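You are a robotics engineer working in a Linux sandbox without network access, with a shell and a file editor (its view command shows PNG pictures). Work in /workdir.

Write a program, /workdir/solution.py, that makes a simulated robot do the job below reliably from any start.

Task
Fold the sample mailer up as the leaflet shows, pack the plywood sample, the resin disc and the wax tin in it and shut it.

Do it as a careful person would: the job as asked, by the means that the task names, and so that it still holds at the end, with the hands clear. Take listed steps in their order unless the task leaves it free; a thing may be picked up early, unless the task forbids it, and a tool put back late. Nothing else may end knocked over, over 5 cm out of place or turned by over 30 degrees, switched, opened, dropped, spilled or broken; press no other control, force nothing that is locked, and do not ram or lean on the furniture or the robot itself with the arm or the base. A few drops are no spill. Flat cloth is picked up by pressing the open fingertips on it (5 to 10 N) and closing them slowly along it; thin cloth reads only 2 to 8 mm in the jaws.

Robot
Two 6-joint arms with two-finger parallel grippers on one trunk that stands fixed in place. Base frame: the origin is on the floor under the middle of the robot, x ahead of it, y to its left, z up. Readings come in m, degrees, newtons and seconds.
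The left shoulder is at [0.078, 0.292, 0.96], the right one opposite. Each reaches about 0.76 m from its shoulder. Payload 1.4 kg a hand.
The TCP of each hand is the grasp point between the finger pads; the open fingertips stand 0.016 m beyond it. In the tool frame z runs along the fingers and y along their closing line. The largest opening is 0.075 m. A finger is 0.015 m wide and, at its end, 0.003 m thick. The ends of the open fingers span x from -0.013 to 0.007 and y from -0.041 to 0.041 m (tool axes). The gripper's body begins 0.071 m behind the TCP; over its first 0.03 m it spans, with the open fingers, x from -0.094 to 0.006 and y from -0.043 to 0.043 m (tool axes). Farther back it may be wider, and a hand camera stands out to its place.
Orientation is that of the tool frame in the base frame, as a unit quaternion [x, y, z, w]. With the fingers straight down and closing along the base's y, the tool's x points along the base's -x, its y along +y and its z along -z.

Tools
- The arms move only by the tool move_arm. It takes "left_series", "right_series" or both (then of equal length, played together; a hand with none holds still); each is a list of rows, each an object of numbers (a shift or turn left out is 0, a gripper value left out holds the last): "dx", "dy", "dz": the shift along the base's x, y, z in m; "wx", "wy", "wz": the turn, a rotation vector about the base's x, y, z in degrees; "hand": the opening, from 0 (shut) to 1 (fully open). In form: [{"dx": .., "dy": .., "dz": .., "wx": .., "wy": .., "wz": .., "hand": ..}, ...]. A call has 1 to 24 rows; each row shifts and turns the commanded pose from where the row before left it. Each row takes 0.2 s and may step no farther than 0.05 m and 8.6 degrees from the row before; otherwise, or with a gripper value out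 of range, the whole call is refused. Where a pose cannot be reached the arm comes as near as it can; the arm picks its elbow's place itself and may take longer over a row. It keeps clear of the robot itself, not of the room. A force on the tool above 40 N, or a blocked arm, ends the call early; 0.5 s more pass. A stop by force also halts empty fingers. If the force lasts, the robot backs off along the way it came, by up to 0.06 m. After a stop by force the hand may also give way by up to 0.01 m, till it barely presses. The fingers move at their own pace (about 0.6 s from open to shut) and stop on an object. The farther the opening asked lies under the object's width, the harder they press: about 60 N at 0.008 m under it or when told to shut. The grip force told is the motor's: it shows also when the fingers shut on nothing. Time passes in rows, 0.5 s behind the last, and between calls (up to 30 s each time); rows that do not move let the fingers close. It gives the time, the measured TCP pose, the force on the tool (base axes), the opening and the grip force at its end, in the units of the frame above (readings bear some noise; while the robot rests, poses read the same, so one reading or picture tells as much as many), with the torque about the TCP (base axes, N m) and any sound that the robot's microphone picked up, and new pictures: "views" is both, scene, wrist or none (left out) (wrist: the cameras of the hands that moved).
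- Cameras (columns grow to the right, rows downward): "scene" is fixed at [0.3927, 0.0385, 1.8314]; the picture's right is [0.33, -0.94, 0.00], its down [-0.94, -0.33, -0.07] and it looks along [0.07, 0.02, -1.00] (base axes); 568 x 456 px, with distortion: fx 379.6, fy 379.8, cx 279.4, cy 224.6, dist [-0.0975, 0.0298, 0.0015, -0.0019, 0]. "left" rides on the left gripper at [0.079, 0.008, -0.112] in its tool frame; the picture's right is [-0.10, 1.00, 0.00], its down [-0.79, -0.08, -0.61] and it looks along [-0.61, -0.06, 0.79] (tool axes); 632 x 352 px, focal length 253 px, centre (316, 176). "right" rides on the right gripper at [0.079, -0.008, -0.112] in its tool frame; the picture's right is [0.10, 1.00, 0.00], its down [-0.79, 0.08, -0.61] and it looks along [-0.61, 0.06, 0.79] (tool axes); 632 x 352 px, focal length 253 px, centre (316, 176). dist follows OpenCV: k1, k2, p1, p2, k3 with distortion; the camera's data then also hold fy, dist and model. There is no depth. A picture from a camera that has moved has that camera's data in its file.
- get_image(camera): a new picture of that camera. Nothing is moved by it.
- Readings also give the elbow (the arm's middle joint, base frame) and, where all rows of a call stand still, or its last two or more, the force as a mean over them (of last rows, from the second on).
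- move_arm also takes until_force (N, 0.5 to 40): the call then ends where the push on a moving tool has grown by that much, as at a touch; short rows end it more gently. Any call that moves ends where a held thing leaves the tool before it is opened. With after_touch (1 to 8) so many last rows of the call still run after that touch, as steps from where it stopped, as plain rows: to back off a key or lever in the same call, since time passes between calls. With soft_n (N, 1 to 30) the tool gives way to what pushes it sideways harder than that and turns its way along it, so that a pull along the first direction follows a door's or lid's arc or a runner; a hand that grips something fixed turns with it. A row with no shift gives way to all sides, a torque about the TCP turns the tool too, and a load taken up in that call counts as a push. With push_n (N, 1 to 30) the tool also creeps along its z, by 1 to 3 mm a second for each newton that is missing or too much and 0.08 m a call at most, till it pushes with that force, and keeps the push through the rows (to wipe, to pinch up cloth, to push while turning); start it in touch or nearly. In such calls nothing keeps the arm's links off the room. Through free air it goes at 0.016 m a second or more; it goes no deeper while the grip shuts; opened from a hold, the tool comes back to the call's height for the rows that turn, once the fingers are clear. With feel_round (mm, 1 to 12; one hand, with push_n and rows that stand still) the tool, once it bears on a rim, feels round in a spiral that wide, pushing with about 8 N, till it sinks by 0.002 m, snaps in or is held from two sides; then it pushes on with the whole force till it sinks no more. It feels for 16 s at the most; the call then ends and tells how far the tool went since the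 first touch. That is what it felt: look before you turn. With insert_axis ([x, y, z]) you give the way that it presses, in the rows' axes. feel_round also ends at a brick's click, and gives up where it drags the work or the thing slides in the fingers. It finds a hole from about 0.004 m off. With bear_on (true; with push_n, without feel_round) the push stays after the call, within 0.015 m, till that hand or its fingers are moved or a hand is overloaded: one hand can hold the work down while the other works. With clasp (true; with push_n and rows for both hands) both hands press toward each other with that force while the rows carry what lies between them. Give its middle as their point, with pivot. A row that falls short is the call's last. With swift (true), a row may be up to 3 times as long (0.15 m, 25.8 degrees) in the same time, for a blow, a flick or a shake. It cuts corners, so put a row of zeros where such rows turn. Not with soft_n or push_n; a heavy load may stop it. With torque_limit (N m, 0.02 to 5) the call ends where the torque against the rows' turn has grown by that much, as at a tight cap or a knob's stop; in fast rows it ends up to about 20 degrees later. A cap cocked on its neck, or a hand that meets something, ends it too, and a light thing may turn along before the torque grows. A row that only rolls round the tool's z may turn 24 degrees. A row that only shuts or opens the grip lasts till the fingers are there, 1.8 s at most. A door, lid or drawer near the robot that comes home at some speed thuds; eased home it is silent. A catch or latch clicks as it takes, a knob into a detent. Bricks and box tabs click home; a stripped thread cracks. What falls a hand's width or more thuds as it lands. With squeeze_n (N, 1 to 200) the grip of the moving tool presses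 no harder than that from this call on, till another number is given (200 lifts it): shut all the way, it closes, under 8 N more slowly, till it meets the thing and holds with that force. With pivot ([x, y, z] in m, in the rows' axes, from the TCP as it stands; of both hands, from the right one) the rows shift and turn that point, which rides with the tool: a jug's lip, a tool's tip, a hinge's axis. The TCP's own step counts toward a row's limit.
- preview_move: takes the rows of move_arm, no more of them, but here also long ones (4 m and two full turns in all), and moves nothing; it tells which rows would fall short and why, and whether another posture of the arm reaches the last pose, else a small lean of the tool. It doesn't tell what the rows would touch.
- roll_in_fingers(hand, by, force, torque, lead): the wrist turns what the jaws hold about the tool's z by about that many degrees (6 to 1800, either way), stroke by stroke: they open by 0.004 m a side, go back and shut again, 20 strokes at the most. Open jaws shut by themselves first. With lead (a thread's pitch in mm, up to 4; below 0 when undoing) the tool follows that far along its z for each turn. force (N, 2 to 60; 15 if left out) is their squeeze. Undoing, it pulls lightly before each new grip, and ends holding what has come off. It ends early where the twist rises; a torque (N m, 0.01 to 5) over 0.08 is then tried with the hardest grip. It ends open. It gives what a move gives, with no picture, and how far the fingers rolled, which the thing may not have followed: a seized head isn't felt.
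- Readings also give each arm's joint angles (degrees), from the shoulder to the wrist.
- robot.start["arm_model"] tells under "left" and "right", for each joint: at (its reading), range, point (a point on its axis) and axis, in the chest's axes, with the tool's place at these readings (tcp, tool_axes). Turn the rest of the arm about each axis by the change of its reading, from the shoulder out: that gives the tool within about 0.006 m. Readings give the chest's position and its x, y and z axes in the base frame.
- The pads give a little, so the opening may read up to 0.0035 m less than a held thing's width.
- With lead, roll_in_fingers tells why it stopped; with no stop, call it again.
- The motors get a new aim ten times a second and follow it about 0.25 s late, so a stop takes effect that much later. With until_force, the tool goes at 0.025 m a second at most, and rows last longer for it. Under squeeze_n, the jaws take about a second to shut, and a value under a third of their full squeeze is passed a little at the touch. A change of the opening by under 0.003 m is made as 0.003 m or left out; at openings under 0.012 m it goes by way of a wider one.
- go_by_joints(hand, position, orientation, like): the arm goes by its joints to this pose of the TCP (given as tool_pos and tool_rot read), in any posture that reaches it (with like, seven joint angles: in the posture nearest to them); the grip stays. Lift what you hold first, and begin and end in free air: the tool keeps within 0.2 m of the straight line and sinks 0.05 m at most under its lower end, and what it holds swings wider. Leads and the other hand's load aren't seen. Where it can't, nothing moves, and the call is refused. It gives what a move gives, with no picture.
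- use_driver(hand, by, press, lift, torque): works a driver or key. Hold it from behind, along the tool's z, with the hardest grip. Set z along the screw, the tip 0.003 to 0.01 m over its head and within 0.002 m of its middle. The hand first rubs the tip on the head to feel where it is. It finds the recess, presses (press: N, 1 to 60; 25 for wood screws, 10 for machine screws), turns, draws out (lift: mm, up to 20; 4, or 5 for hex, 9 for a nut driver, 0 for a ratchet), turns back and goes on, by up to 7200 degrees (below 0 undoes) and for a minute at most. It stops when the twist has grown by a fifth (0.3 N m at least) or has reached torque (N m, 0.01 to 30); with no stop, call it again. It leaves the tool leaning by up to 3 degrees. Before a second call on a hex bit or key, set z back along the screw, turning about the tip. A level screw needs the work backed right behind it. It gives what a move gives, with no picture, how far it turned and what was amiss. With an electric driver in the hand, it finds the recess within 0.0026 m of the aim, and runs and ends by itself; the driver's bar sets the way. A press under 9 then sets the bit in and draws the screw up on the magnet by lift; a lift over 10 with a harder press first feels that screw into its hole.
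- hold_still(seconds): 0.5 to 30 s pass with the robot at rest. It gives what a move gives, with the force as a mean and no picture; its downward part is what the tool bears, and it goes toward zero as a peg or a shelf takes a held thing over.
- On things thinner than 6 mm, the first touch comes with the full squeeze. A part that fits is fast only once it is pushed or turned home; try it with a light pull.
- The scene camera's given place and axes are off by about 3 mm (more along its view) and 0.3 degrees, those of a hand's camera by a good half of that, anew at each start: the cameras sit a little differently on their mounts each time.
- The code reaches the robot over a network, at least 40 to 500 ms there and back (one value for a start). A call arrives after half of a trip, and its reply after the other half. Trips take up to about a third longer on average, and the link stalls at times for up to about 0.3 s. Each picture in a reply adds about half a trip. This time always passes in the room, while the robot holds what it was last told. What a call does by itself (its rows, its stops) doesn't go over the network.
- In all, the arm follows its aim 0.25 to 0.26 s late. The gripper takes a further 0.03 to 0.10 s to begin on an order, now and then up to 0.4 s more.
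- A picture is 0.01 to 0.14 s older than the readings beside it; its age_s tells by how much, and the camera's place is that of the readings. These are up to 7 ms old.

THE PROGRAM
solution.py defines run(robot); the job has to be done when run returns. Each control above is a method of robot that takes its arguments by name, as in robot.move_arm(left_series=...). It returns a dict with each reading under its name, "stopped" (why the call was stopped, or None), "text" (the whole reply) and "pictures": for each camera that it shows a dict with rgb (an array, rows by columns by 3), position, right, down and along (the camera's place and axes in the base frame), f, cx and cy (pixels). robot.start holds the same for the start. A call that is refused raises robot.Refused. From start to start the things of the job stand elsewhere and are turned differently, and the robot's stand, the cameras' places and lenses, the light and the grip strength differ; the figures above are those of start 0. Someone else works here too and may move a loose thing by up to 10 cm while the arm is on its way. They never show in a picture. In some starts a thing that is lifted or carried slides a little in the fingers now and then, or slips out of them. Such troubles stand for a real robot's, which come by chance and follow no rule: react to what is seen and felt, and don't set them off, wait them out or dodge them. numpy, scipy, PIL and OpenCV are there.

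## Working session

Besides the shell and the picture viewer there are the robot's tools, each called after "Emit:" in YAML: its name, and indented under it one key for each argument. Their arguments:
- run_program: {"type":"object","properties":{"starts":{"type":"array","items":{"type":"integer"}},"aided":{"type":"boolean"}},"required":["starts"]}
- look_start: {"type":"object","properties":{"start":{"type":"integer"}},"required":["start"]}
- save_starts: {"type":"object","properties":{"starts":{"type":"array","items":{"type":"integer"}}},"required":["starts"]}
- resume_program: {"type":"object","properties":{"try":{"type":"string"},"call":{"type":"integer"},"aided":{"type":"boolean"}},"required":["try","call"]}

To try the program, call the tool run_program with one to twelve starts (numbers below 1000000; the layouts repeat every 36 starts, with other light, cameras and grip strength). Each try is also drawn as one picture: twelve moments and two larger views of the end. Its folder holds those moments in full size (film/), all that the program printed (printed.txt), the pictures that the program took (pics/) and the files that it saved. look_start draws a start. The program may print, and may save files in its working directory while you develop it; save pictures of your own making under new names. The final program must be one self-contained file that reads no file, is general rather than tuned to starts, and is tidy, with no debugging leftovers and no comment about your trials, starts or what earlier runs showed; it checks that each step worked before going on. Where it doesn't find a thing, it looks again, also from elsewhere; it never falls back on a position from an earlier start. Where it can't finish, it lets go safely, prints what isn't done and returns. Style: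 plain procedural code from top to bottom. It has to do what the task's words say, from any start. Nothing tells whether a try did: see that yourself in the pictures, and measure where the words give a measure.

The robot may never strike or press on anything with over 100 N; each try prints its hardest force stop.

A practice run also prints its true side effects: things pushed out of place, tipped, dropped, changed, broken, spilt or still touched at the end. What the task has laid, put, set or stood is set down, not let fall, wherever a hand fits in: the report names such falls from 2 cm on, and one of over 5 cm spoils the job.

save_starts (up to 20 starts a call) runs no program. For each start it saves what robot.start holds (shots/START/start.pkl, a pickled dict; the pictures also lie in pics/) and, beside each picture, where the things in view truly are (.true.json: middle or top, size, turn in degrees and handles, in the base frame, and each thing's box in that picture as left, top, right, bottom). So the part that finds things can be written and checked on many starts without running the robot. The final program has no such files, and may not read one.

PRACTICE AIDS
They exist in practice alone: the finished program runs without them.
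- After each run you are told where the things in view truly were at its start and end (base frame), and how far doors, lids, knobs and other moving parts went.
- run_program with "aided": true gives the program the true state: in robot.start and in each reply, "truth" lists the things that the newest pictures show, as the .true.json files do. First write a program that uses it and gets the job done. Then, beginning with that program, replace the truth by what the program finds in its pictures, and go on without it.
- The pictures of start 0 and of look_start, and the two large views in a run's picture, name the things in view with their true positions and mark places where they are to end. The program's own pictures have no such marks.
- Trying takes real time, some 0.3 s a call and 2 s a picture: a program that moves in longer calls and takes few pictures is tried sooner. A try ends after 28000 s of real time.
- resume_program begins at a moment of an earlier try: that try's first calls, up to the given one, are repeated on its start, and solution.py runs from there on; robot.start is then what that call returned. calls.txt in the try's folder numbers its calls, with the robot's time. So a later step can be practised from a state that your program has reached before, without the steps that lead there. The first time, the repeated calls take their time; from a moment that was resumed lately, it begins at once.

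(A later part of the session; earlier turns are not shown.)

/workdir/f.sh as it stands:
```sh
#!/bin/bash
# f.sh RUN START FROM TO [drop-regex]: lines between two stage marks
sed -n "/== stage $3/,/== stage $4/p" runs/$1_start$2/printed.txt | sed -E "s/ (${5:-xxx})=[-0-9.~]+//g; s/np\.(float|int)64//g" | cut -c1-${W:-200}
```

```bash
cd /workdir && cat src/f_fold.py
```

```text
# ---------------------------------------------------------------- folding

def check(crease, *names, slid=3.0):
    """Looks how a crease stands after it was bent, and where the mailer has slid to."""
    may_have_slid(slid, slid / 2.5)
    look("scene", *names, guesses=[{crease: angle} for angle in range(0, 111, 10)])
    say('check ' + crease); est()
    return folds()[crease]


def stand_by(**places):
    """Takes the hands to places beside the mailer, each given as for at(), and makes sure how the mailer lies."""
    for _ in range(5):
        before = S["x"][POSE].copy()
        move(220, **{hand: way_to(hand, at(hand, *place), 110) for hand, place in places.items()})
        may_have_slid(2, 1)
        if look("scene", *HANDS) < 0.55:
            search_mailer()
        elif not put_right() and abs(S["x"][POSE] - before).max() < 15:
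            return
    raise Trouble("the mailer does not stay where the hands can work on it")


def put_right():
    """Moves a mailer that has strayed back to where both hands can work on it; says whether it did."""
    goal = np.array([max(WORK_X, S["edge"] + 60), 0, -90])
    off = S["x"][POSE] - goal
    astray = abs(off[1]) > 55 or abs(off[2]) > 11
    if folds()["front"] < 15:
        if astray or abs(S["x"][0] - blank_goal()[0]) > 20:
            slide_blank()
            return True
    elif folds()["front"] < 55:
        if abs(off[0]) > 14:
            shove_blank(-off[0])
            return True
    elif astray or not 382 < S["x"][0] < max(430, goal[0] + 16):
        slide_box(goal)
        return True
    return False


def shove_blank(way):
    """Shoves the blank away from the chest, or towards it, by the edges of both side walls."""
    sense = np.sign(way)
    tool, ahead = held(70, 14, 60) if way > 0 else held(90, 30, -90), mailer_frame()[0] @ [0, sense, 0]
    move(**{hand: way_to(hand, at(hand, (190, -60 * sense, 7), tool), 100) for hand in HANDS})
    for hand in HANDS:
        press(hand, 8, 3)
    move(60, **{hand: [shifted(aimed(hand), ahead * (abs(way) + 14) - [0, 0, 2])] for hand in HANDS})
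    move(**{hand: [shifted(aimed(hand), -28 * ahead + [0, 0, rise]) for rise in (5, 100)] for hand in HANDS})
    S["x"][0] += way
    check("front", *HANDS, slid=8)


def grip_front(hand, force=24):
    """Takes the front wall between the jaws and presses the box on the table."""
    tool, y = held(180, 14, 0), -47.5 - 42 * cos(folds()["front"])
    go(hand, at(hand, (63, y - 12, 100), tool, 36), at(hand, (56, y, 72), tool, 36), at(hand, (48, y, 38), tool, 36))
    go(hand, at(hand, (48, y, 38), tool))
    press(hand, force, 5)
    say('front gripped', hand)


def free_front(hand):
    go(hand, shifted(aimed(hand), [0, 0, true_arm(hand)[0][2] - aimed(hand)[0][2]]))
    go(hand, (*aimed(hand)[:2], 30))
    let_go(hand, 55)


def slide_box(goal):
    """Slides the box to a pose by its front wall."""
    hand = "left" if S["x"][1] > 0 else "right"
    move(220, **{OTHER[hand]: way_to(OTHER[hand], aside(OTHER[hand]), 130),
                 hand: way_to(hand, at(hand, (165, -50, 130), held(160, 20, 0), 36), 130)})
    grip_front(hand, 5)
    tip = tip_of(hand)
    S["x"][POSE] = goal
    go(hand, at(hand, tip, held(180, 14, 0)), speed=50)
    free_front(hand)
    go(hand, at(hand, (165, -50, 130), held(160, 20, 0), 36))
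    check("front", hand, slid=8)


def poke(hand, name, y, tool, pushes, lift, enough):
    """Gets a flat panel to stand off the table, by a push on its edge and a quick lift through two places."""
    def pad(x, z):
        return at(hand, (x, y, z), tool, 60, -1)

    edge = 135.5 if name == "wing" else 219.0
    go(hand, pad(edge + 8, 45))
    look(hand)
    for push in pushes:
        go(hand, pad(edge + 7, 5))
        press(hand, 10, 4)
        touch = level = tip_of(hand, -1)[2]
        for depth in (-5, 5, 13, push - 5, push):
            go(hand, pad(edge - depth, level), speed=40)
            level = max(touch - 2.5, level + np.clip((lift_force(hand) - 7) / 5, -1, 2.5))
        say(f'push {push} touch {touch:.1f} level {level:.1f}', hand, finger=-1)
        go(hand, pad(lift[0][0] - push, lift[0][1] + touch), pad(lift[1][0], lift[1][1] + touch), speed=250)
        wait(2)
        say('up', hand, finger=-1)
        go(hand, pad(edge, lift[1][1]), pad(edge + 12, 45))
        expect({hand + " " + name: 16}, 12)
        if name == "top":
            expect({hand + " outer": 2, hand + " inner": 2}, 3)
        may_have_slid(1.5, 0.7)
        look(hand)
        say('free', hand, finger=-1); est()
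        if free_edge(hand, "wing" if name == "wing" else "inner", edge)[2] > enough:
            return
    raise Trouble(f"the {hand} {name} does not come up")


def free_edge(hand, panel, x):
    """Where the point of a panel is now that lay at this x when flat."""
    r, shift = panel_frames(own_folds(hand))["right " + panel]
    return r @ [x, 160 if panel == "wing" else 0, 0] + shift


def lid_tool(angle):
    return held(*[np.interp(angle, [0, 40, 75, 110, 146], values) for values in
                  ([65, 62, 85, 130, 170], [52, 52, 48, 42, 35], [-25, -27, -10, 10, 20])])


def lift_by_wing(hand, crease, angle):
    """Slides a finger under the raised wing to its root, and bends the blank up about a crease that is held down."""
    tool = held(80, 54, -12)

    def root(lift, x=80):
        return at(hand, turn([lift, 0, 0]) @ [x, 165 - crease, 0] + [0, crease, 0], tool)

    go(hand, at(hand, (150, 165, 60), tool), at(hand, (146, 165, 5), tool))
    go(hand, at(hand, (89, 165, 5), tool), speed=60)
    say('wedged', hand)
    go(hand, root(5, 84), *map(root, np.linspace(12, angle, 7)), speed=120)
    wait(3)
    say('lifted', hand)
    go(hand, *map(root, np.linspace(angle, 22, 6)[1:]))
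    go(hand, root(18, 150))


def own_folds(hand, **changes):
    """The creases' angles with this hand's end of the box taken as the right one."""
    angles = {name.replace(hand, "right"): angle for name, angle in folds().items() if OTHER[hand] not in name}
    return {**angles, **{name if name in PANELS else "right " + name.replace("_", " "): angle
                         for name, angle in changes.items()}}


def ear_tool(name, angle):
    if name == "front ear":
        return held(45, 33, -10)
    return held(*[np.interp(angle, [0, 45, 90, 120, 155], values) for values in
                  ([45, 45, 45, 48, 55], [43, 41, 42, 42, 42], [-15, -18, -55, -80, -92])])


def fold_ear(hand, name):
    """Sweeps an ear round till it nearly lies on its wall, so that it springs back to square."""
    def pose(angle, gap=0.0):
        return against(hand, "right " + name, (122, -64 if name == "front ear" else 66),
                       own_folds(hand, **{name: angle}), ear_tool(name, angle), gap)

    r, _ = mailer_frame()
    outward = r @ [-SIDE[hand], 0, 0]
    start = folds()[hand + " " + name]
    go(hand, shifted(pose(start, 10), 50 * outward + [0, 0, 50]), pose(start, 10))
    say('before', hand)
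    follow(hand, map(pose, (25, 50, 75, 100, 122, 142, 157, 160)))
    wait(3)
    say('held', hand)
    go(hand, *[pose(angle, 4) for angle in (135, 110, 85, 65)])
    go(hand, shifted(pose(65, 4), 50 * outward + [0, 0, 50]))
    expect({hand + " " + name: 92}, 8)


def push_front(hand, angles, seconds):
    """Bends the front wall in through these angles."""
    tool = held(180, 38, 0)

    def pose(angle, gap=0.0):
        spot = (38, -46.5 - np.interp(angle, [28, 60, 90], [26, 38, 47]))
        return against(hand, "front", spot, own_folds(hand, front=angle), tool, gap, level=True)

    start = folds()["front"]
    go(hand, shifted(pose(start, 12), [0, 0, 50]), pose(start, 12))
    follow(hand, map(pose, angles), mailer_frame()[0] @ [0, 12 if start < 50 else 3, 0])
    wait(seconds)
    say('held', hand)
    go(hand, *[pose(angle, 4) for angle in (130, 110, 90, 70) if angle < angles[-1]])
    go(hand, at(hand, (100, -100, 90), tool))
    expect({"front": 81}, 4)


def push_back(hand, angles, seconds):
    """Bends the back wall in through these angles, by a push on the far corner of the flap."""
    def pose(angle, gap=0.0):
        bent = np.interp(angle, [start, start + 20], [0, 10 if start < 55 else 4])
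        return against(hand, "flap", (64, 215), own_folds(hand, back=angle, lid=bent), lid_tool(angle), gap)

    start, outward = folds()["back"], mailer_frame()[0] @ [-SIDE[hand], 0, 0]
    go(hand, at(hand, (200, 60, 150), lid_tool(start)), shifted(pose(start, 14), 100 * outward), pose(start, 14))
    follow(hand, map(pose, angles))
    wait(seconds)
    say('held', hand)
    go(hand, *[pose(angle, 4) for angle in (125, 105, 85, 65) if angle < angles[-1]])
    go(hand, shifted(pose(65, 4), 110 * outward))
    expect({"back": 79, "lid": 2}, 4)


def tilted(tilt, lean=30):
    """Jaws across a side wall, the hand tilted outward, and leaning to the front to keep clear of the lid."""
    return turn([0, tilt, 0]) @ held(90, lean, -90)


def crease_side(hand):
    """Stands a side's inner wall up by a push on its edge, and bends it far back, so that it stays square."""
    def pad(x, z, tilt):
        return at(hand, (x, -20, z), tilted(tilt, 26), 70, -1)

    if free_edge(hand, "inner", 219)[2] < 14:
        poke(hand, "top", -20, tilted(6, 26), (24, 26, 28, 28, 30, 32), [(210, 30), (175, 62)], 9)
    x, _, z = free_edge(hand, "inner", 219)
    z = max(6, z - 8)
    go(hand, pad(x + 12, z, 20), pad(x - 3, z, 20))
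    go(hand, pad(194, max(z, 26), 20), pad(181, 46, 20), pad(163, 56, 22))
    go(hand, pad(147, 47, 28), pad(129, 41, 32), pad(113, 31, 35), pad(107, 20, 35))
    wait(3)
    say('over', hand, finger=-1)
    go(hand, pad(125, 36, 35), pad(150, 48, 28), pad(180, 45, 10), pad(195, 100, 10))
    expect({hand + " top": 88, hand + " inner": 5, hand + " outer": 2}, 6)


def raise_side(hand):
    """Lifts the outer wall by the standing inner wall, so that it stays off the table."""
    def grip(outer, opening=0.0):
        tilt = -0.1 * outer
        tip = 98.2 + 58 * cos(outer) + 36 * sin(tilt), -14, 1.3 + 58 * sin(outer) + 36 * cos(tilt)
        return at(hand, tip, tilted(tilt), opening)

    go(hand, shifted(grip(0, 44), [0, 0, 60]), grip(0, 44))
    go(hand, grip(0), squeeze_n=30)
    say('gripped', hand)
    go(hand, *map(grip, (15, 30, 45, 60, 76)))
    wait(2)
    say('raised', hand)
    go(hand, *map(grip, (60, 45)))
    go(hand, grip(45, 50), squeeze_n=200)
    go(hand, at(hand, (135, -15, 125), tilted(0), 46), at(hand, (190, -15, 120), tilted(25), 46))
    expect({hand + " outer": 42, hand + " top": 66, hand + " inner": 0}, 8)


def across(hand, x, z, opening=0.0):
    return at(hand, (x, 0, z), tilted(0, 32), opening)


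def roll_side(hand):
    """Takes the side's top between the jaws, rolls it over the ears and squeezes it; False where it is blocked."""
    def jaws(x, z, tilt, opening):
        return at(hand, (x, np.interp(z, [10, 38], [0, -8]) if tilt < 10 else -8 - tilt / 6, z),
                  tilted(tilt, 32 - tilt / 7), opening, -1)

    go(hand, jaws(215, 50, 52, 54), jaws(176, 18, 52, 54), jaws(150, 15, 52, 54))
    say('before', hand, finger=-1)
    if not follow(hand, [jaws(*values) for values in (
            (134, 28, 52, 54), (115, 43, 52, 54), (100, 48, 50, 54), (99, 48, 38, 54), (100, 44, 20, 52),
            (102, 38, 2, 48), (103, 24, 0, 44), (103, 12, 0, 40))]):
        say('BLOCKED', hand, finger=-1)
        go(hand, across(hand, 100, 95, 54))
        return False
    go(hand, across(hand, 89, 12, 30))
    go(hand, across(hand, 89, 12), squeeze_n=200)
    go(hand, across(hand, 94, 12))
    tab(hand, 'squeezed')
    return True


def seat_tab(hand):
    """Draws the squeezed inner wall down, and presses on its top, till its tab clicks into the slot."""
    clicks, wall = S["clicks"], tip_of(hand)[0]
    go(hand, across(hand, wall, 12, 20))
    for squeeze in (17, 17, 24):
        if S["clicks"] > clicks:
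            break
        go(hand, across(hand, wall, 30, 20))
        go(hand, across(hand, wall, 30), squeeze_n=squeeze)
        for z in (24, 18, 12, 7):
            if not go(hand, across(hand, wall, z), speed=35) or lift_force(hand) > 27:
                break
        tab(hand, f'dragged {squeeze}')
        go(hand, (*aimed(hand)[:2], 20))
    go(hand, across(hand, wall, 20, 30), squeeze_n=200)
    tab(hand, 'open')
    go(hand, at(hand, (wall, -7, 78), tilted(0), 30), at(hand, (wall - 4, -7, 78), tilted(0)))
    go(hand, at(hand, (wall - 4, -7, 66), tilted(0)))
    press(hand, 11, 4)
    tab(hand, 'pressed')
    go(hand, at(hand, (wall - 2, -10, 90), tilted(0)))


def lift_walls(holder, worker):
    """Gives the front and back creases a first bend, lifting the blank by a wing of the lid."""
    pressing, poking = held(120, 24, -45), held(90, 22, -77)
    stand_by(**{holder: ((90, 90, 110), pressing, 60), worker: ((170, 130, 100), poking, 60)})
    hold(holder, (58, 128), pressing)
    poke(worker, "wing", 166, poking, (22, 23, 25, 25, 27, 29), [(130, 22), (101, 36)], 19)
    for crease, y, spot, tool, angle, enough in (("front", -46.5, (-10, -59), held(175, 16, -40), 74, 22),
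                                                 ("back", 46.5, (45, 20), held(180, 34, -15), 87, 35)):
        for more in (0, 5, 9):
            go(holder, shifted(aimed(holder), [0, 0, 50]), at(holder, (50, 20, 90), tool))
            hold(holder, spot, tool, 20)
            may_have_slid(2, 1)
            look(worker)
            lift_by_wing(worker, y, angle + more)
            go(holder, shifted(aimed(holder), [0, 0, 12]), speed=15)
            move(**{holder: [shifted(aimed(holder), [0, 0, 50])],
                    worker: [at(worker, (190, 90, 120), held(85, 30, -12))]})
            expect({crease: enough + 7, worker + " wing": 32}, 6)
            if check(crease, holder, worker, slid=10 if crease == "front" else 4) > enough:
                break
        else:
            raise Trouble(f"the {crease} wall does not lift")


def stand_walls(holder, worker):
    """Bends the front wall and then the back wall far in, so that they spring back upright."""
    for _ in range(3):
        stand_by(**{holder: ((150, 0, 100), held(160, 30, 0)), worker: ((190, -20, 110), held(130, 33, 0))})
        hold(holder, (45, 22), held(180, 30, 0), 30)
        go(worker, at(worker, (110, -112, 90), held(180, 36, 0)))
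        may_have_slid(2, 1)
        look(worker)
        start = folds()["front"]
        push_front(worker, [start + 6, *[a for a in (48, 62, 77, 92, 107, 122, 136, 148, 150) if a > start + 10]], 8)
        let_go(holder, 70)
        if check("front", worker) > 75:
            break
    else:
        raise Trouble("the front wall does not stand")
    for _ in range(3):
        stand_by(**{holder: ((150, 15, 110), held(120, 30, -5)), worker: ((200, -20, 120), held(130, 36, 0))})
        hold(holder, (150, 25), held(90, 30, -5), 28)
        start = folds()["back"]
        push_back(worker, [start + 10, *[a for a in (70, 90, 108, 124, 136, 143) if a > start + 15]], 8)
        let_go(holder, 70)
        if check("back", holder) > 74:
            return
    raise Trouble("the back wall does not stand")


def hold_bottom(holder, worker):
    """Presses the box down from inside, at the end that is not worked on."""
    tool = held(90, 31, -65)
    stand_by(**{holder: ((190, -22, 115), tool), worker: ((200, 0, 110), held(60, 35, -10))})
    go(holder, at(holder, (55, -18, 110), tool))
    hold(holder, (48, -2), tool, 25)
    may_have_slid(1, 0.5)


def leave_bottom(holder):
    tool = held(90, 31, -65)
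    go(holder, *[at(holder, place, tool) for place in ((48, -4, 30), (50, -8, 80), (55, -18, 110), (190, -22, 115))])


def fold_ears(worker):
    hold_bottom(OTHER[worker], worker)
    for name in ("back ear", "front ear"):
        for _ in range(3):
            fold_ear(worker, name)
            expect({wall: folds()[wall] for wall in ("front", "back")}, 4)
            if check(worker + " " + name, worker, slid=1) > 72:
                break
        else:
            raise Trouble(f"the {worker} {name} does not stay in")
    go(worker, at(worker, (200, 0, 110), held(60, 35, -10)))
    leave_bottom(OTHER[worker])


def square_walls(worker):
    """Nudges the front and back walls upright again, so that the ears lie where the side walls will come."""
    go(worker, at(worker, (200, 0, 130), held(70, 38, -10)))
    push_back(worker, (78, 88, 92), 1.5)
    go(worker, at(worker, (200, 0, 130), held(120, 38, 0)), at(worker, (130, -90, 110), held(180, 38, 0)))
    push_front(worker, (82, 89, 92), 1.5)
    go(worker, at(worker, (200, -40, 110), held(130, 20, 0)))
    say('squared')


def check_side(hand):
    """Looks how far a side has got: the angles of its outer wall and its top."""
    names = [hand + " " + name for name in ("outer", "top", "inner")]
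    go(hand, at(hand, (190, -15, 110), tilted(15), 60))
    may_have_slid(1.5, 0.7)
    look(hand, "scene", guesses=[dict(zip(names, angles)) for angles in (
        (0, 0, 0), (2, 25, 4), (2, 55, 5), (2, 88, 5), (20, 75, 3), (45, 55, 3), (46, 58, 58), (89, 72, 104))])
    say('side'); est()
    return folds()[names[0]], folds()[names[1]]


def lock_side(worker):
    """Stands a side's outer wall up and rolls its inner wall in, till the tab clicks or two tries have failed."""
    def of(*names):
        return [worker + " " + name for name in names]

    hold_bottom(OTHER[worker], worker)
    clicks, rolls = S["clicks"], 0
    for _ in range(7):
        outer, top = check_side(worker)
        if outer < 28 and top < 62:
            crease_side(worker)
            continue
        if not S["locked"] and (outer < 28 or rolls):
            square_walls(worker)
        if outer < 28:
            raise_side(worker)
            continue
        rolls += 1
        if roll_side(worker):
            seat_tab(worker)
        expect(dict(zip(of("outer", "top", "inner"), (89, 72, 104))), 8)
        if S["clicks"] > clicks or rolls == 2:
            break
    if S["clicks"] > clicks:
        S["locked"].append(worker)
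        expect(dict.fromkeys(of("outer", "top", "inner", "front ear", "back ear"), 90), 2)
        expect({"front": 88, "back": 87.5}, 2)
        go(worker, at(worker, (170, -10, 110), tilted(15)))
    else:
        check_side(worker)
    leave_bottom(OTHER[worker])
    may_have_slid(4, 1.5)
    expect({hand + " wing": folds()[hand + " wing"] for hand in HANDS}, 6)
    look("scene", *HANDS)
    say(f'locked {S["locked"]}'); est()


def lock_sides():
    """Locks both sides. One that will not click is tried again after the other, which squares the walls."""
    for worker in HANDS * 3:
        if worker not in S["locked"]:
            lock_side(worker)
    if len(S["locked"]) < 2:
        raise Trouble("a side wall's tab does not click into its slot")
```

```bash
cd /workdir && cat src/h_shut.py src/y_main.py src/z_debug.py
```

```text
# ---------------------------------------------------------------- shutting

def fold_wing(hand):
    """Sweeps a wing forward with one finger, till the jaws can pinch it against the lid."""
    tool = held(180, 55, 0)
    r, shift = panel_frames(folds())["lid"]
    _, lid, z = r @ [0, 156, CARD / 2] + shift

    def front_pad(x, y):
        return at(hand, (x, lid + y, z), tool, max(0, 14 - y), 1)

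    go(hand, at(hand, (175, 20, 130), held(160, 50, 0)), at(hand, (160, lid + 30, z), held(165, 55, 0)), front_pad(117, 30))
    say('behind', hand, finger=1)
    follow(hand, [front_pad(*place) for place in ((117, -5), (113, -22), (102, -34), (86, -39), (70, -36), (60, -28))])
    go(hand, at(hand, (58, lid - 4, z), tool, 42))
    go(hand, at(hand, (58, lid - 4, z), tool, 10))
    wait(3)
    say('pinched', hand)
    go(hand, at(hand, (58, lid - 4, z), tool, 42))
    go(hand, front_pad(66, -36), front_pad(110, -40), at(hand, (165, 0, 130), held(160, 50, 0), 54))
    expect({hand + " wing": 98}, 8)


def on_lid(panel, y, lid, flap, x=0.0, depth=0.0):
    """Where a point of the lid or the flap is at these angles; depth counts from the outer face inward."""
    r, shift = panel_frames({"back": np.interp(lid, [-6, 0, 9], [85, 89, 91]), "lid": lid, "flap": flap})[panel]
    return r @ [x, y, depth] + shift


def bend_flap(hand):
    """Grips the flap by its corner and turns it forward, while the lid is kept from coming along."""
    def grip(lid, flap, opening=0.0, out=0.0):
        tip = on_lid("flap", 219 + 0.5 * out, lid, flap, 58 + 0.87 * out, CARD / 2)
        return at(hand, tip, turn([lid + flap - 2, 0, 0]) @ held(180, 58, 0), opening)

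    lid, flap = folds()["lid"], folds()["flap"]
    go(hand, at(hand, (150, 20, 190), held(165, 50, 0), 40), grip(lid, flap, 40, 50), grip(lid, flap, 40))
    go(hand, grip(lid, flap))
    say('flap gripped', hand)
    follow(hand, [grip(*angles) for angles in ((-3, 20), (-7, 42), (-11, 62), (-14, 82)) if angles[1] > flap])
    wait(3)
    say('flap bent', hand)
    go(hand, grip(-12, 64), grip(-4, 48))
    go(hand, grip(-4, 48, 24))
    go(hand, grip(-4, 48, 24, 60))
    expect({"lid": -3, "flap": 47}, 6)


def shut_lid(hand):
    """Pinches the flap's crease between the fingertips, leads the flap in behind the front wall and presses."""
    def tool(pitch):
        return turn([pitch, 0, 0]) @ held(180, 10, 0)

    def pinch(lid, flap, pitch, slack, gap=0.0):
        opening = min(52, 35 * sin(flap) / cos(lid - pitch) + 2 + slack) if flap > 90 else 52
        return at(hand, on_lid("flap", 194.3 + 35, lid, flap, 22, -gap), tool(pitch), opening, 1)

    def push(lid, pitch, opening):
        return at(hand, on_lid("lid", 166, lid, 90, 22), tool(pitch), opening, -1)

    lid, flap = folds()["lid"], folds()["flap"]
    go(hand, at(hand, (110, 40, 200), held(170, 35, -45), 52), pinch(lid, flap, 14, 0, 14))
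    follow(hand, [pinch(*values) for values in (
        (lid, flap, 12, 0), (4, 62, 10, 0), (8, 82, 8, 0), (10, 100, 6, 12), (11, 114, 5, 7), (13, 126, 5, 0),
        (24, 126, 12, 0), (35, 126, 19, 0), (45, 126, 25, 0), (54, 126, 30, 0), (62, 124, 33, 0))], speed=80)
    go(hand, push(68, 15, 44), push(74, 0, 50), speed=80)
    say('in', hand)
    go(hand, push(82, 0, 50), push(88, 0, 50), speed=60)
    say('down', hand)
    press(hand, 15, 4)
    wait(3)
    say('pressed', hand)
    let_go(hand, 50)


def fold_wings_and_flap():
    beside = ((165, -40, 130), held(160, 30, 0), 30)
    for holder, worker in (HANDS[::-1], HANDS):
        stand_by(left=beside, right=beside)
        grip_front(holder)
        for _ in range(3):
            fold_wing(worker)
            if check(worker + " wing", worker) > 85:
                break
        else:
            raise Trouble(f"the {worker} wing does not stay in")
        free_front(holder)
    for _ in range(3):
        stand_by(left=beside, right=beside)
        grip_front("left")
        bend_flap("right")
        free_front("left")
        go("left", at("left", (190, -40, 130), held(150, 30, 0), 60))
        if check("flap", *HANDS, slid=4) > 32:
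            return
    raise Trouble("the flap does not stay bent")


def shut_box():
    for _ in range(3):
        shut_lid("right")
        expect({"lid": 91, "flap": 88, "back": 91}, 4)
        move(200, **{hand: way_to(hand, at(hand, (190, -20, 130), held(160, 30, 0), 60), 130) for hand in HANDS})
        may_have_slid(6, 3)
        look("scene", *HANDS, guesses=[{"lid": lid, "flap": flap} for lid in range(0, 81, 10) for flap in (45, 75)])
        say('shut'); est()
        if folds()["lid"] > 84:
            return
    raise Trouble("the lid does not stay shut")


# ---------------------------------------------------------------- the job

def begin(robot):
    start_state()
    S.update(robot=robot, reply=robot.start, items={}, packed={}, locked=[], clicks=0)
    S["sent"] = {hand: (*read_pose(hand), 75.0) for hand in HANDS}


def arrange():
    survey()
    note('edge', S['edge']); say('surveyed'); est(); things()
    for item in sorted(SIZE, key=lambda item: S["items"][item][0]):
        if abs(S["items"][item][1]) < 350:
            park(item)
    slide_blank()
    say('placed'); est(); things()


def pack_all():
    for item in SIZE:
        pack(item)


def withdraw():
    move(200, **{hand: way_to(hand, aside(hand), 130) for hand in HANDS})


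STAGES = [arrange, lambda: lift_walls("right", "left"), lambda: stand_walls("right", "left"),
          lambda: fold_ears("left"), lambda: fold_ears("right"), lock_sides, pack_all, fold_wings_and_flap, shut_box,
          withdraw]
# ==== development only
import pickle, copy, time, os
np.set_printoptions(precision=1, suppress=True, linewidth=220)
LOG=[]; MOVES=[]; T0=time.time()
SHORT={'front wall':'front','back wall':'back','lid':'lid','tuck flap':'flap'}
for _h in HANDS:
    SHORT.update({_h+' '+a:_h+' '+b for a,b in (('front ear','front ear'),('back ear','back ear'),('lid wing','wing'),('outer wall','outer'),('wall top','top'),('inner wall','inner'))})
def abbr(n): return ''.join(w[0] for w in n.split()).upper() if ' ' in n else n
def truth_of(r):
    T={k:t for k,(n,t) in S.get('T',{}).items() if n>S['n']-3}
    T.update({t['name']:t for t in (r.get('truth') or []) if t['name'] not in T or S.get('last',0)>=S['T'][t['name']][0]})
    return T,{SHORT[k[14:]]:t['now'] for k,t in T.items() if k[14:] in SHORT}
def say(tag,*hands,**kw):
    r=S['reply']; T,A=truth_of(r); m=T.get('sample mailer')
    print(f"#{S.get('n',0)} {r['time']:.0f}s/{time.time()-T0:.0f} {tag}",*[f"{h[0].upper()} {tip_of(h,kw.get('finger',0))} F{np.array(r[h+'_force'])} o{r[h+'_opening']*1000:.0f}" for h in hands],
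          ' '.join(f"{abbr(k)}={A[k]:.1f}" for k in CREASES if k in A and abs(A[k])>=0.3), (f"M{np.array(m['centre'])*1000} {m['yaw']:.0f} t{m['tilt']}" if m else ''),flush=True)
def est(tag=''):
    sd=np.sqrt(np.diag(S['cov']))[FOLDS]
    print('   est',tag,S['x'][POSE],' '.join(f"{abbr(k)}={a:.0f}~{s:.0f}" for (k,a),s in zip(folds().items(),sd) if abs(a)>=2),flush=True)
_take=take
def take(reply):
    S['n']=S['last']=S.get('n',0)+1
    extra=[x for x in reply['text'].split('\n') if x and not x.startswith(('left_','right_','time','chest','stops so far')) and 'joints allow' not in x]
    if any('as much as was asked' in x for x in extra): pass
    elif extra or reply['stopped']: print('   !!',S['n'],[x[:260] for x in extra] or reply['stopped'],flush=True)
    MOVES.append((S['n'],copy.deepcopy(S['sent']),{k:v for k,v in reply.items() if k!='pictures'},S['x'].copy()))
    return _take(reply)
_use=use_picture
def use_picture(name,picture):
    before=(S['x'].copy(),S['cov'].copy(),dict(S['grey']))
    share=_use(name,picture)
    LOG.append(dict(n=S['n'],name=name,picture=picture,reply={k:v for k,v in S['reply'].items() if k!='pictures'},before=before,x=S['x'].copy(),share=share))
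    if share<0.7: print('   pic',S['n'],name,round(share,2))
    return share
def note(*a): print('   ',*a,flush=True)
def merge(r):
    """keeps the newest truth of each thing"""
    if r.get('truth'):
        for t in r['truth']: S.setdefault('T',{})[t['name']]=(S['n'],t)
def photo(name):
    r=S['robot'].get_image(camera=name); S['n']=S.get('n',0)+1; merge(r)
    if 'click' in r['text']: print('   !! click in picture'); S['clicks']+=r['text'].count('click')
    return r['pictures'][name]
def shoot(name):
    picture=photo(name)
    LOG.append(dict(n=S['n'],name=name,picture=picture,reply={k:v for k,v in S['reply'].items() if k!='pictures'},x=S['x'].copy(),shot=True,grey=dict(S['grey'])))
    return view_of(name,picture)
def things():
    T=truth_of(S['reply'])[0]
    print('   true',*[f"{n[:3]} {np.array(T[n]['centre'])*1000} y{T[n]['yaw']:.0f} t{T[n].get('tilt')}" for n in SIZE if n in T],'| est',*[f"{n[:3]} {p}" for n,p in S['items'].items()],flush=True)
def checkpoint():
    pickle.dump({k:v for k,v in S.items() if k!='robot'},open(f"state_{S['n']}.pkl",'wb')); print('   checkpoint',S['n'],flush=True)
def restore(robot,path):
    S.update(pickle.load(open(path,'rb'))); S['robot']=robot; S['reply']=dict(S['reply'],**{k:v for k,v in robot.start.items() if k!='pictures'}) if 'left_tool_pos' in robot.start else S['reply']
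def aided_start(robot):
    start_state(); S.update(robot=robot,reply=robot.start,pictures={},n=0)
    S['sent']={h:(*read_pose(h),75.0) for h in HANDS}
    m=truth_of(robot.start)[0]['sample mailer']
    for j,v in enumerate([m['centre'][0]*1000,m['centre'][1]*1000,m['yaw']]): reset(j,v,0.6)
def snap(*names):
    for n in names: photo(n)
def run(robot):
    try: experiment(robot)
    finally: pickle.dump(LOG,open('log.pkl','wb')); pickle.dump(MOVES,open('moves.pkl','wb'))
def sync():
    """aided: take mailer pose and folds from the truth"""
    T,A=truth_of(S['reply']); m=T.get('sample mailer')
    if m:
        for j,v in enumerate([m['centre'][0]*1000,m['centre'][1]*1000,m['yaw']]): reset(j,v,0.6)
    expect(A,0.5)
def rewind(robot,run,state,n):
    """state of an earlier checkpoint, with the commands and estimate of call n of that run"""
    restore(robot,f'/workdir/runs/{state}')
    m=[m for m in pickle.load(open(f'/workdir/runs/{run}/moves.pkl','rb')) if m[0]<=n][-1]
    S['sent'],S['x'],S['n']=m[1],m[3],n
    if 'left_tool_pos' not in robot.start or robot.start['time']==0: S['reply']=m[2]
def tab(hand,tag):
    A=truth_of(S['reply'])[1]; o,t,i=[A.get(hand+' '+k,np.nan) for k in('outer','top','inner')]; r=S['reply']
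    print(f"#{S['n']} {tag} fr={A.get('front',np.nan):.1f} bk={A.get('back',np.nan):.1f} O={o:.1f} T={t:.1f} I={i:.1f} tab x={98.2+58*cos(o)+6.9*cos(o+t)+59.2*cos(o+t+i):.2f} z={1.3+58*sin(o)+6.9*sin(o+t)+59.2*sin(o+t+i):.2f} open {r[hand+'_opening']*1000:.1f} grip {r[hand+'_grip_force']:.0f} F{np.array(r[hand+'_force'])} tip {tip_of(hand)}",flush=True)
def full(hand,tag,cams=('scene','left','right')):
    A={}
    for c in cams: snap(c); A.update(truth_of(S['reply'])[1])
    o,t,i=[A.get(hand+' '+k,np.nan) for k in('outer','top','inner')]; r=S['reply']
    print(f"#{S['n']} {tag} O={o:.1f} T={t:.1f} I={i:.1f} x={98.2+58*cos(o)+6.9*cos(o+t)+59.2*cos(o+t+i):.1f} fr={A.get('front',np.nan):.1f} bk={A.get('back',np.nan):.1f}",*[f"| {h[0]} {tip_of(h)} F{np.array(r[h+'_force'])} o{r[h+'_opening']*1000:.1f} g{r[h+'_grip_force']:.0f}" for h in (hand,OTHER[hand])],flush=True)
```

```bash
cd /workdir; ls runs | grep 065; for s in 0 3 7 9 11 15 16 21 24 27 30 35; do echo "--- $s: $(grep -c . runs/065_start$s/printed.txt) lines; $(grep -E 'checkpoint' runs/065_start$s/printed.txt | awk '{print $2}' | tr '\n' ' ')"; grep -E '!!|sought|guess|BLOCK|pic ' runs/065_start$s/printed.txt | grep -v click | cut -c1-150 | head -14; done
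```

```text
065_start0
065_start11
065_start15
065_start16
065_start21
065_start24
065_start27
065_start3
065_start30
065_start35
065_start7
065_start9
--- 0: 154 lines; 127 221 288 329 369 stage',k); 
   pic 89 scene 0.0
    sought [435.7  50.3 -51.4] 0.82 near [390.8 110.4 -80. ] 0.0
    sought [373.4  45.2 -85. ] 0.79 near [373.2  45.3 -85. ] 0.79
--- 3: 160 lines; 95 189 277 336 379 stage',k); 
    sought [393.   -0.9 -89.9] 0.75 near [392.9  -0.7 -89.9] 0.75
   pic 297 left 0.56
   pic 297 right 0.6
   pic 297 left 0.56
   pic 297 right 0.6
    sought [393.2  -1.2 -89.8] 0.76 near [393.1  -1.1 -89.9] 0.75
--- 7: 214 lines; 100 211 278 336 377 650 stage',k); 
    sought [382.9  10.6 -88.8] 0.77 near [382.9  10.6 -88.8] 0.77
   pic 298 left 0.62
   pic 298 right 0.68
   pic 298 left 0.66
   pic 298 right 0.68
    sought [383.3  10.4 -88.7] 0.76 near [383.2  10.4 -88.7] 0.76
   !! 470 ['stopped in row 1 (left hand): the force on the tool passed its limit at 40 N (the readings are from after the stop); the commanded pose is
   pic 573 scene 0.7
--- 9: 182 lines; 63 178 245 289 329 525 608 710 736 737 
   pic 144 left 0.0
   pic 146 scene 0.6
   pic 146 left 0.0
   pic 146 scene 0.6
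   pic 146 left 0.0
    sought [398.5   5.9 -93.9] 0.6 near [397.9   5.7 -93.9] 0.6
   !! 170 ['the right forearm leant on something, up to 4 N']
--- 11: 199 lines; 89 179 262 320 362 576 657 744 780 781 
   !! 171 ['the right forearm leant on something, up to 4 N']
   pic 201 right 0.66
    sought [394.9   0.6 -90.6] 0.78 near [394.8   0.7 -90.6] 0.77
   pic 281 left 0.53
   pic 281 right 0.66
   pic 281 left 0.51
   pic 281 right 0.66
    sought [395.2   1.2 -90.5] 0.8 near [395.2   1.1 -90.5] 0.8
   pic 318 left 0.62
    sought [391.7   6.1 -92.7] 0.87 near [397.2   2.8 -91.1] 0.78
   pic 324 scene 0.65
    sought [399.2   2.4 -90.8] 0.98 near [398.4   2.4 -90.8] 0.65
--- 15: 188 lines; 86 178 244 286 328 542 624 710 753 754 
   pic 312 right 0.68
    guess {'lid': 50, 'flap': 45} 1457
   pic 730 left 0.7
   pic 753 left 0.5
   pic 753 right 0.52
--- 16: 189 lines; 144 236 301 342 385 585 699 785 810 811 
   !! 228 ['the right forearm leant on something, up to 4 N']
   !! 229 ['the right forearm leant on something, up to 4 N']
--- 21: 40 lines; stage',k); 
   pic 11 right 0.7
--- 24: 184 lines; 69 161 227 268 311 529 625 711 731 732 
   pic 295 right 0.67
--- 27: 220 lines; 145 230 312 355 398 601 744 stage',k); 
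   pic 56 scene 0.0
    sought [315.2 137.2 126. ] 1.0 near [295.2 189.3 149.6] 0.0
   pic 110 scene 0.0
    sought [ 351.6   47.4 -140.6] 1.01 near [ 283.2  -11.6 -108.4] 0.0
   !! 222 ['the right forearm leant on something, up to 4 N']
   pic 234 right 0.66
   pic 250 right 0.64
   pic 252 right 0.61
   !! 691 ['stopped in row 2 (right hand): the held thing left the tool; the commanded pose is now the measured one']
   pic 769 scene 0.0
   pic 769 left 0.0
    sought [580.  20. 104.] 0.0 near [416.3  -3.2 -96.5] 0.79
--- 30: 186 lines; 100 193 259 301 342 543 stage',k); 
   pic 326 right 0.68
--- 35: 35 lines; stage',k); 
   !! 43 ['stopped in row 14 (right hand): the force on the tool passed its limit at 53 N (the readings are from after the stop); the commanded pose i
```

```bash
cd /workdir && for s in 0 3; do W=230 ./f.sh 065 $s 5 6 | grep -vE "^ +est|File|^    " | tail -22; done
```

```text
#524 dragged 17 fr=89.0 bk=87.8 O=90.4 T=85.4 I=95.1 tab x=91.84 z=0.61 open 9.2 grip 13 F[-6.5  2.6 17.7] tip [92.9  4.5 12.8]
#531 dragged 17 fr=89.0 bk=88.1 O=90.4 T=91.4 I=89.1 tab x=91.83 z=-0.11 open 9.2 grip 14 F[-7.1  2.9 17.9] tip [93.   4.2 12.2]
#536 dragged 24 fr=89.0 bk=88.3 O=90.4 T=94.0 I=86.5 tab x=91.85 z=-0.42 open 9.2 grip 25 F[-12.5   2.5  27.7] tip [93.8 -0.9 24.4]
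#538 open fr=89.0 bk=87.9 O=89.5 T=94.0 I=85.2 tab x=90.48 z=-0.31 open 30.4 grip 0 F[-3.1  0.6 -1.4] tip [90.7 -2.6 17.8]
#543 pressed fr=89.0 bk=88.2 O=90.4 T=94.1 I=85.2 tab x=90.61 z=-0.44 open 0.0 grip 43 F[-1.2  0.7  9.5] tip [86.7 -7.8 61.5]
#549 686s/1311 locked ['left'] LFE=89.4 LBE=89.4 LW=22.7 LO=89.5 LT=94.1 LI=85.2 RFE=97.7 RBE=87.0 RW=-1.3 RT=0.8 M[405.  29. 741.] -86 t0
#563 701s/1337 side front=89.0 back=87.0 lid=-0.9 LFE=89.4 LBE=89.3 LW=18.5 LO=89.5 LT=94.1 LI=85.2 RW=-1.3 M[404.  30. 741.] -87 t0
#574 712s/1361 push 24 touch 1.4 level 0.4 R [216.  -19.2   3.7] F[ -3.2 -10.1  11.3] o61 front=89.0 back=87.1 LFE=89.4 LBE=89.3 LO=89.5 LT=94.1 LI=85.2 RFE=97.7 RT=1.2 RI=2.3 M[405.  29. 741.] -87 t0
#576 716s/1369 up R [182.3 -19.2  63.5] F[ 0.3 -1.4 -0.8] o60 front=89.0 back=87.1 LFE=89.4 LBE=89.3 LO=89.5 LT=94.1 LI=85.2 RFE=97.7 RO=6.5 RT=40.4 RI=20.0 M[405.  29. 741.] -87 t0
#578 717s/1373 free R [228.8 -17.4  46.8] F[0.1 0.4 2. ] o60 front=89.0 back=87.1 LFE=89.4 LBE=89.3 LO=89.5 LT=94.1 LI=85.2 RFE=97.7 RT=17.5 RI=6.4 M[405.  29. 741.] -87 t0
#582 726s/1391 over R [110.2 -18.1  19.4] F[-0.5 -1.1  1.5] o70 front=89.0 back=87.1 LFE=89.4 LBE=89.3 LO=89.5 LT=94.1 LI=85.2 RFE=97.7 RBE=95.4 RI=15.4 M[406.  29. 741.] -87 t0
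#586 729s/1402 side front=89.0 back=87.1 lid=-0.6 LFE=89.4 LBE=89.3 LW=18.6 LO=89.5 LT=94.1 LI=85.2 RW=-1.2 RI=8.0 M[406.  29. 741.] -87 t0
#588 735s/1413 gripped R [156.9 -12.6  36.8] F[0.  0.6 0.8] o2 front=89.0 back=87.1 lid=-0.6 LFE=89.4 LBE=89.3 LW=18.6 LO=89.5 LT=94.1 LI=85.2 RFE=97.7 RW=-1.2 RT=86.2 RI=4.5 M[406.  29. 741.] -87 t0
#590 740s/1423 raised R [108.9 -11.6  93.1] F[-1.9 -3.2 -2.8] o2 front=89.0 back=87.1 LFE=89.4 LBE=89.3 LO=89.5 LT=94.1 LI=85.2 RFE=97.6 RW=-1.2 RT=24.6 RI=0.9 M[407.  28. 741.] -87 t0
#596 745s/1438 side front=89.1 back=87.2 LFE=89.4 LBE=89.3 LW=18.4 LO=89.5 LT=94.1 LI=85.1 RW=-1.2 RT=49.9 RI=5.0 M[407.  28. 741.] -87 t0
#597 749s/1443 before R [148.2 -13.6  17.3] F[-0.6 -0.9  4.1] o54 front=89.1 back=87.2 LFE=89.4 LBE=89.3 LW=18.4 LO=89.5 LT=94.1 LI=85.1 RFE=97.6 RBE=87.3 RW=-1.2 RO=55.3 RT=92.5 RI=8.7 M[407.  28. 741.] -87 t0
#608 squeezed fr=89.1 bk=nan O=90.0 T=69.4 I=110.7 tab x=91.84 z=2.53 open 8.6 grip 31 F[ 2.8  2.4 -0.1] tip [95.1  0.9 13. ]
   !! 613 ['heard: click']
#614 dragged 17 fr=88.6 bk=nan O=90.4 T=93.9 I=86.6 tab x=91.84 z=-0.41 open 9.2 grip 24 F[-9.9 -3.9 27.1] tip [96.4  1.9 21.7]
#616 open fr=89.0 bk=nan O=89.5 T=94.0 I=85.3 tab x=90.58 z=-0.31 open 30.4 grip 0 F[ 1.8  1.9 -1.4] tip [94.7  0.9 19.4]
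Traceback (most recent call last):
<run_path>.Trouble: the right hand finds nothing firm to press on
#537 dragged 17 fr=89.3 bk=87.7 O=90.4 T=94.0 I=86.4 tab x=91.74 z=-0.43 open 9.6 grip 21 F[-9.5  3.  21.9] tip [95.1  6.1 18.7]
#544 dragged 17 fr=89.3 bk=87.4 O=90.3 T=94.1 I=86.3 tab x=91.74 z=-0.43 open 9.6 grip 16 F[-6.6  1.3 18.1] tip [95.4  6.8 17.9]
#549 dragged 24 fr=89.3 bk=88.2 O=90.4 T=94.2 I=86.3 tab x=91.85 z=-0.45 open 9.2 grip 30 F[-13.    4.   28.8] tip [96.1 -0.6 27.4]
#551 open fr=89.3 bk=87.7 O=89.5 T=94.2 I=85.0 tab x=90.48 z=-0.33 open 30.0 grip 0 F[-0.9  0.5  0.6] tip [96.2  2.5 23.3]
#558 pressed fr=89.3 bk=88.3 O=90.2 T=94.3 I=84.9 tab x=90.50 z=-0.44 open 0.0 grip 38 F[-5.1  1.8 11. ] tip [92.  -6.9 61.8]
#564 683s/1308 locked ['left'] LFE=89.4 LBE=89.4 LW=19.7 LO=89.5 LT=94.4 LI=84.9 RFE=94.4 RBE=86.6 RW=-1.3 RT=0.8 M[401.   3. 741.] -89 t0
#580 698s/1338 side front=89.3 back=85.7 lid=-2.0 LFE=89.4 LBE=89.3 LW=18.2 LO=89.5 LT=94.4 LI=84.9 RW=-1.3 RT=0.8 M[402.   3. 741.] -90 t0
#592 710s/1363 push 24 touch 1.4 level 1.8 R [215.1 -19.5   3.9] F[ -4.9 -10.4  13.8] o60 front=89.3 back=85.8 LFE=89.4 LBE=89.3 LO=89.5 LT=94.4 LI=84.9 RFE=94.3 RT=1.0 RI=1.9 M[403.   2. 741.] -90 t0
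#594 714s/1370 up R [182.5 -19.7  63.8] F[-0.7 -2.  -0.2] o60 front=89.3 back=85.8 LFE=89.4 LBE=89.3 LO=89.5 LT=94.4 LI=84.9 RFE=94.3 RO=6.8 RT=39.4 RI=19.7 M[403.   2. 741.] -90 t0
#596 716s/1375 free R [227.5 -19.5  46.8] F[ 0.2 -0.5  2.5] o60 front=89.3 back=85.8 LFE=89.4 LBE=89.3 LO=89.5 LT=94.4 LI=84.9 RFE=94.3 RT=16.6 RI=6.1 M[403.   2. 741.] -90 t0
#600 724s/1390 over R [107.9 -19.   21.2] F[-1.3 -1.5  1.8] o70 front=89.3 back=85.8 LFE=89.4 LBE=89.3 LO=89.5 LT=94.4 LI=84.9 RFE=95.0 RBE=94.9 RO=0.8 RI=15.6 M[403.   2. 741.] -90 t0
#604 727s/1400 side front=89.3 back=85.9 lid=-2.0 LFE=89.4 LBE=89.3 LW=18.1 LO=89.5 LT=94.4 LI=84.9 RW=-1.3 RI=7.8 M[404.   2. 741.] -90 t0
#606 732s/1410 gripped R [155.5 -13.9  37.6] F[ 0.8 -0.6  2.4] o2 front=89.3 back=85.9 lid=-2.0 LFE=89.4 LBE=89.3 LW=18.1 LO=89.5 LT=94.4 LI=84.9 RFE=94.5 RW=-1.3 RT=86.5 RI=4.5 M[404.   1. 741.] -90 t0
#608 737s/1421 raised R [110.3 -10.8  93.5] F[ 2.1 -0.1 -1.7] o2 front=89.3 back=85.9 LFE=89.4 LBE=89.3 LO=89.5 LT=94.4 LI=84.9 RFE=94.5 RW=-1.3 RT=25.6 RI=0.9 M[406.   0. 741.] -89 t0
#614 743s/1436 side front=89.3 back=85.9 lid=-1.8 LFE=89.4 LBE=89.3 LW=17.5 LO=89.5 LT=94.4 LI=84.9 RT=50.4 RI=4.9 M[406.   0. 741.] -89 t0
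#615 746s/1441 before R [146.8 -13.5  17.8] F[ 2.5 -1.1 -0.3] o54 front=89.3 back=85.9 lid=-1.8 LFE=89.4 LBE=89.3 LW=17.5 LO=89.5 LT=94.4 LI=84.9 RFE=94.5 RBE=86.8 RO=55.8 RT=93.9 RI=8.5 M[406.   0. 741.] -89 t0
#626 squeezed fr=89.4 bk=nan O=90.2 T=67.8 I=112.2 tab x=91.81 z=2.68 open 8.4 grip 50 F[0.9 1.2 1.1] tip [93.6  1.6 13. ]
   !! 631 ['heard: click']
#632 dragged 17 fr=89.3 bk=nan O=90.4 T=92.4 I=88.1 tab x=91.83 z=-0.23 open 9.2 grip 28 F[-11.2  -2.8  28.1] tip [95.7  3.3 23.2]
#634 open fr=89.3 bk=nan O=89.5 T=93.8 I=85.5 tab x=90.58 z=-0.29 open 30.0 grip 0 F[ 0.   1.  -3.2] tip [92.9  2.1 21.3]
Traceback (most recent call last):
<run_path>.Trouble: the right hand finds nothing firm to press on
```

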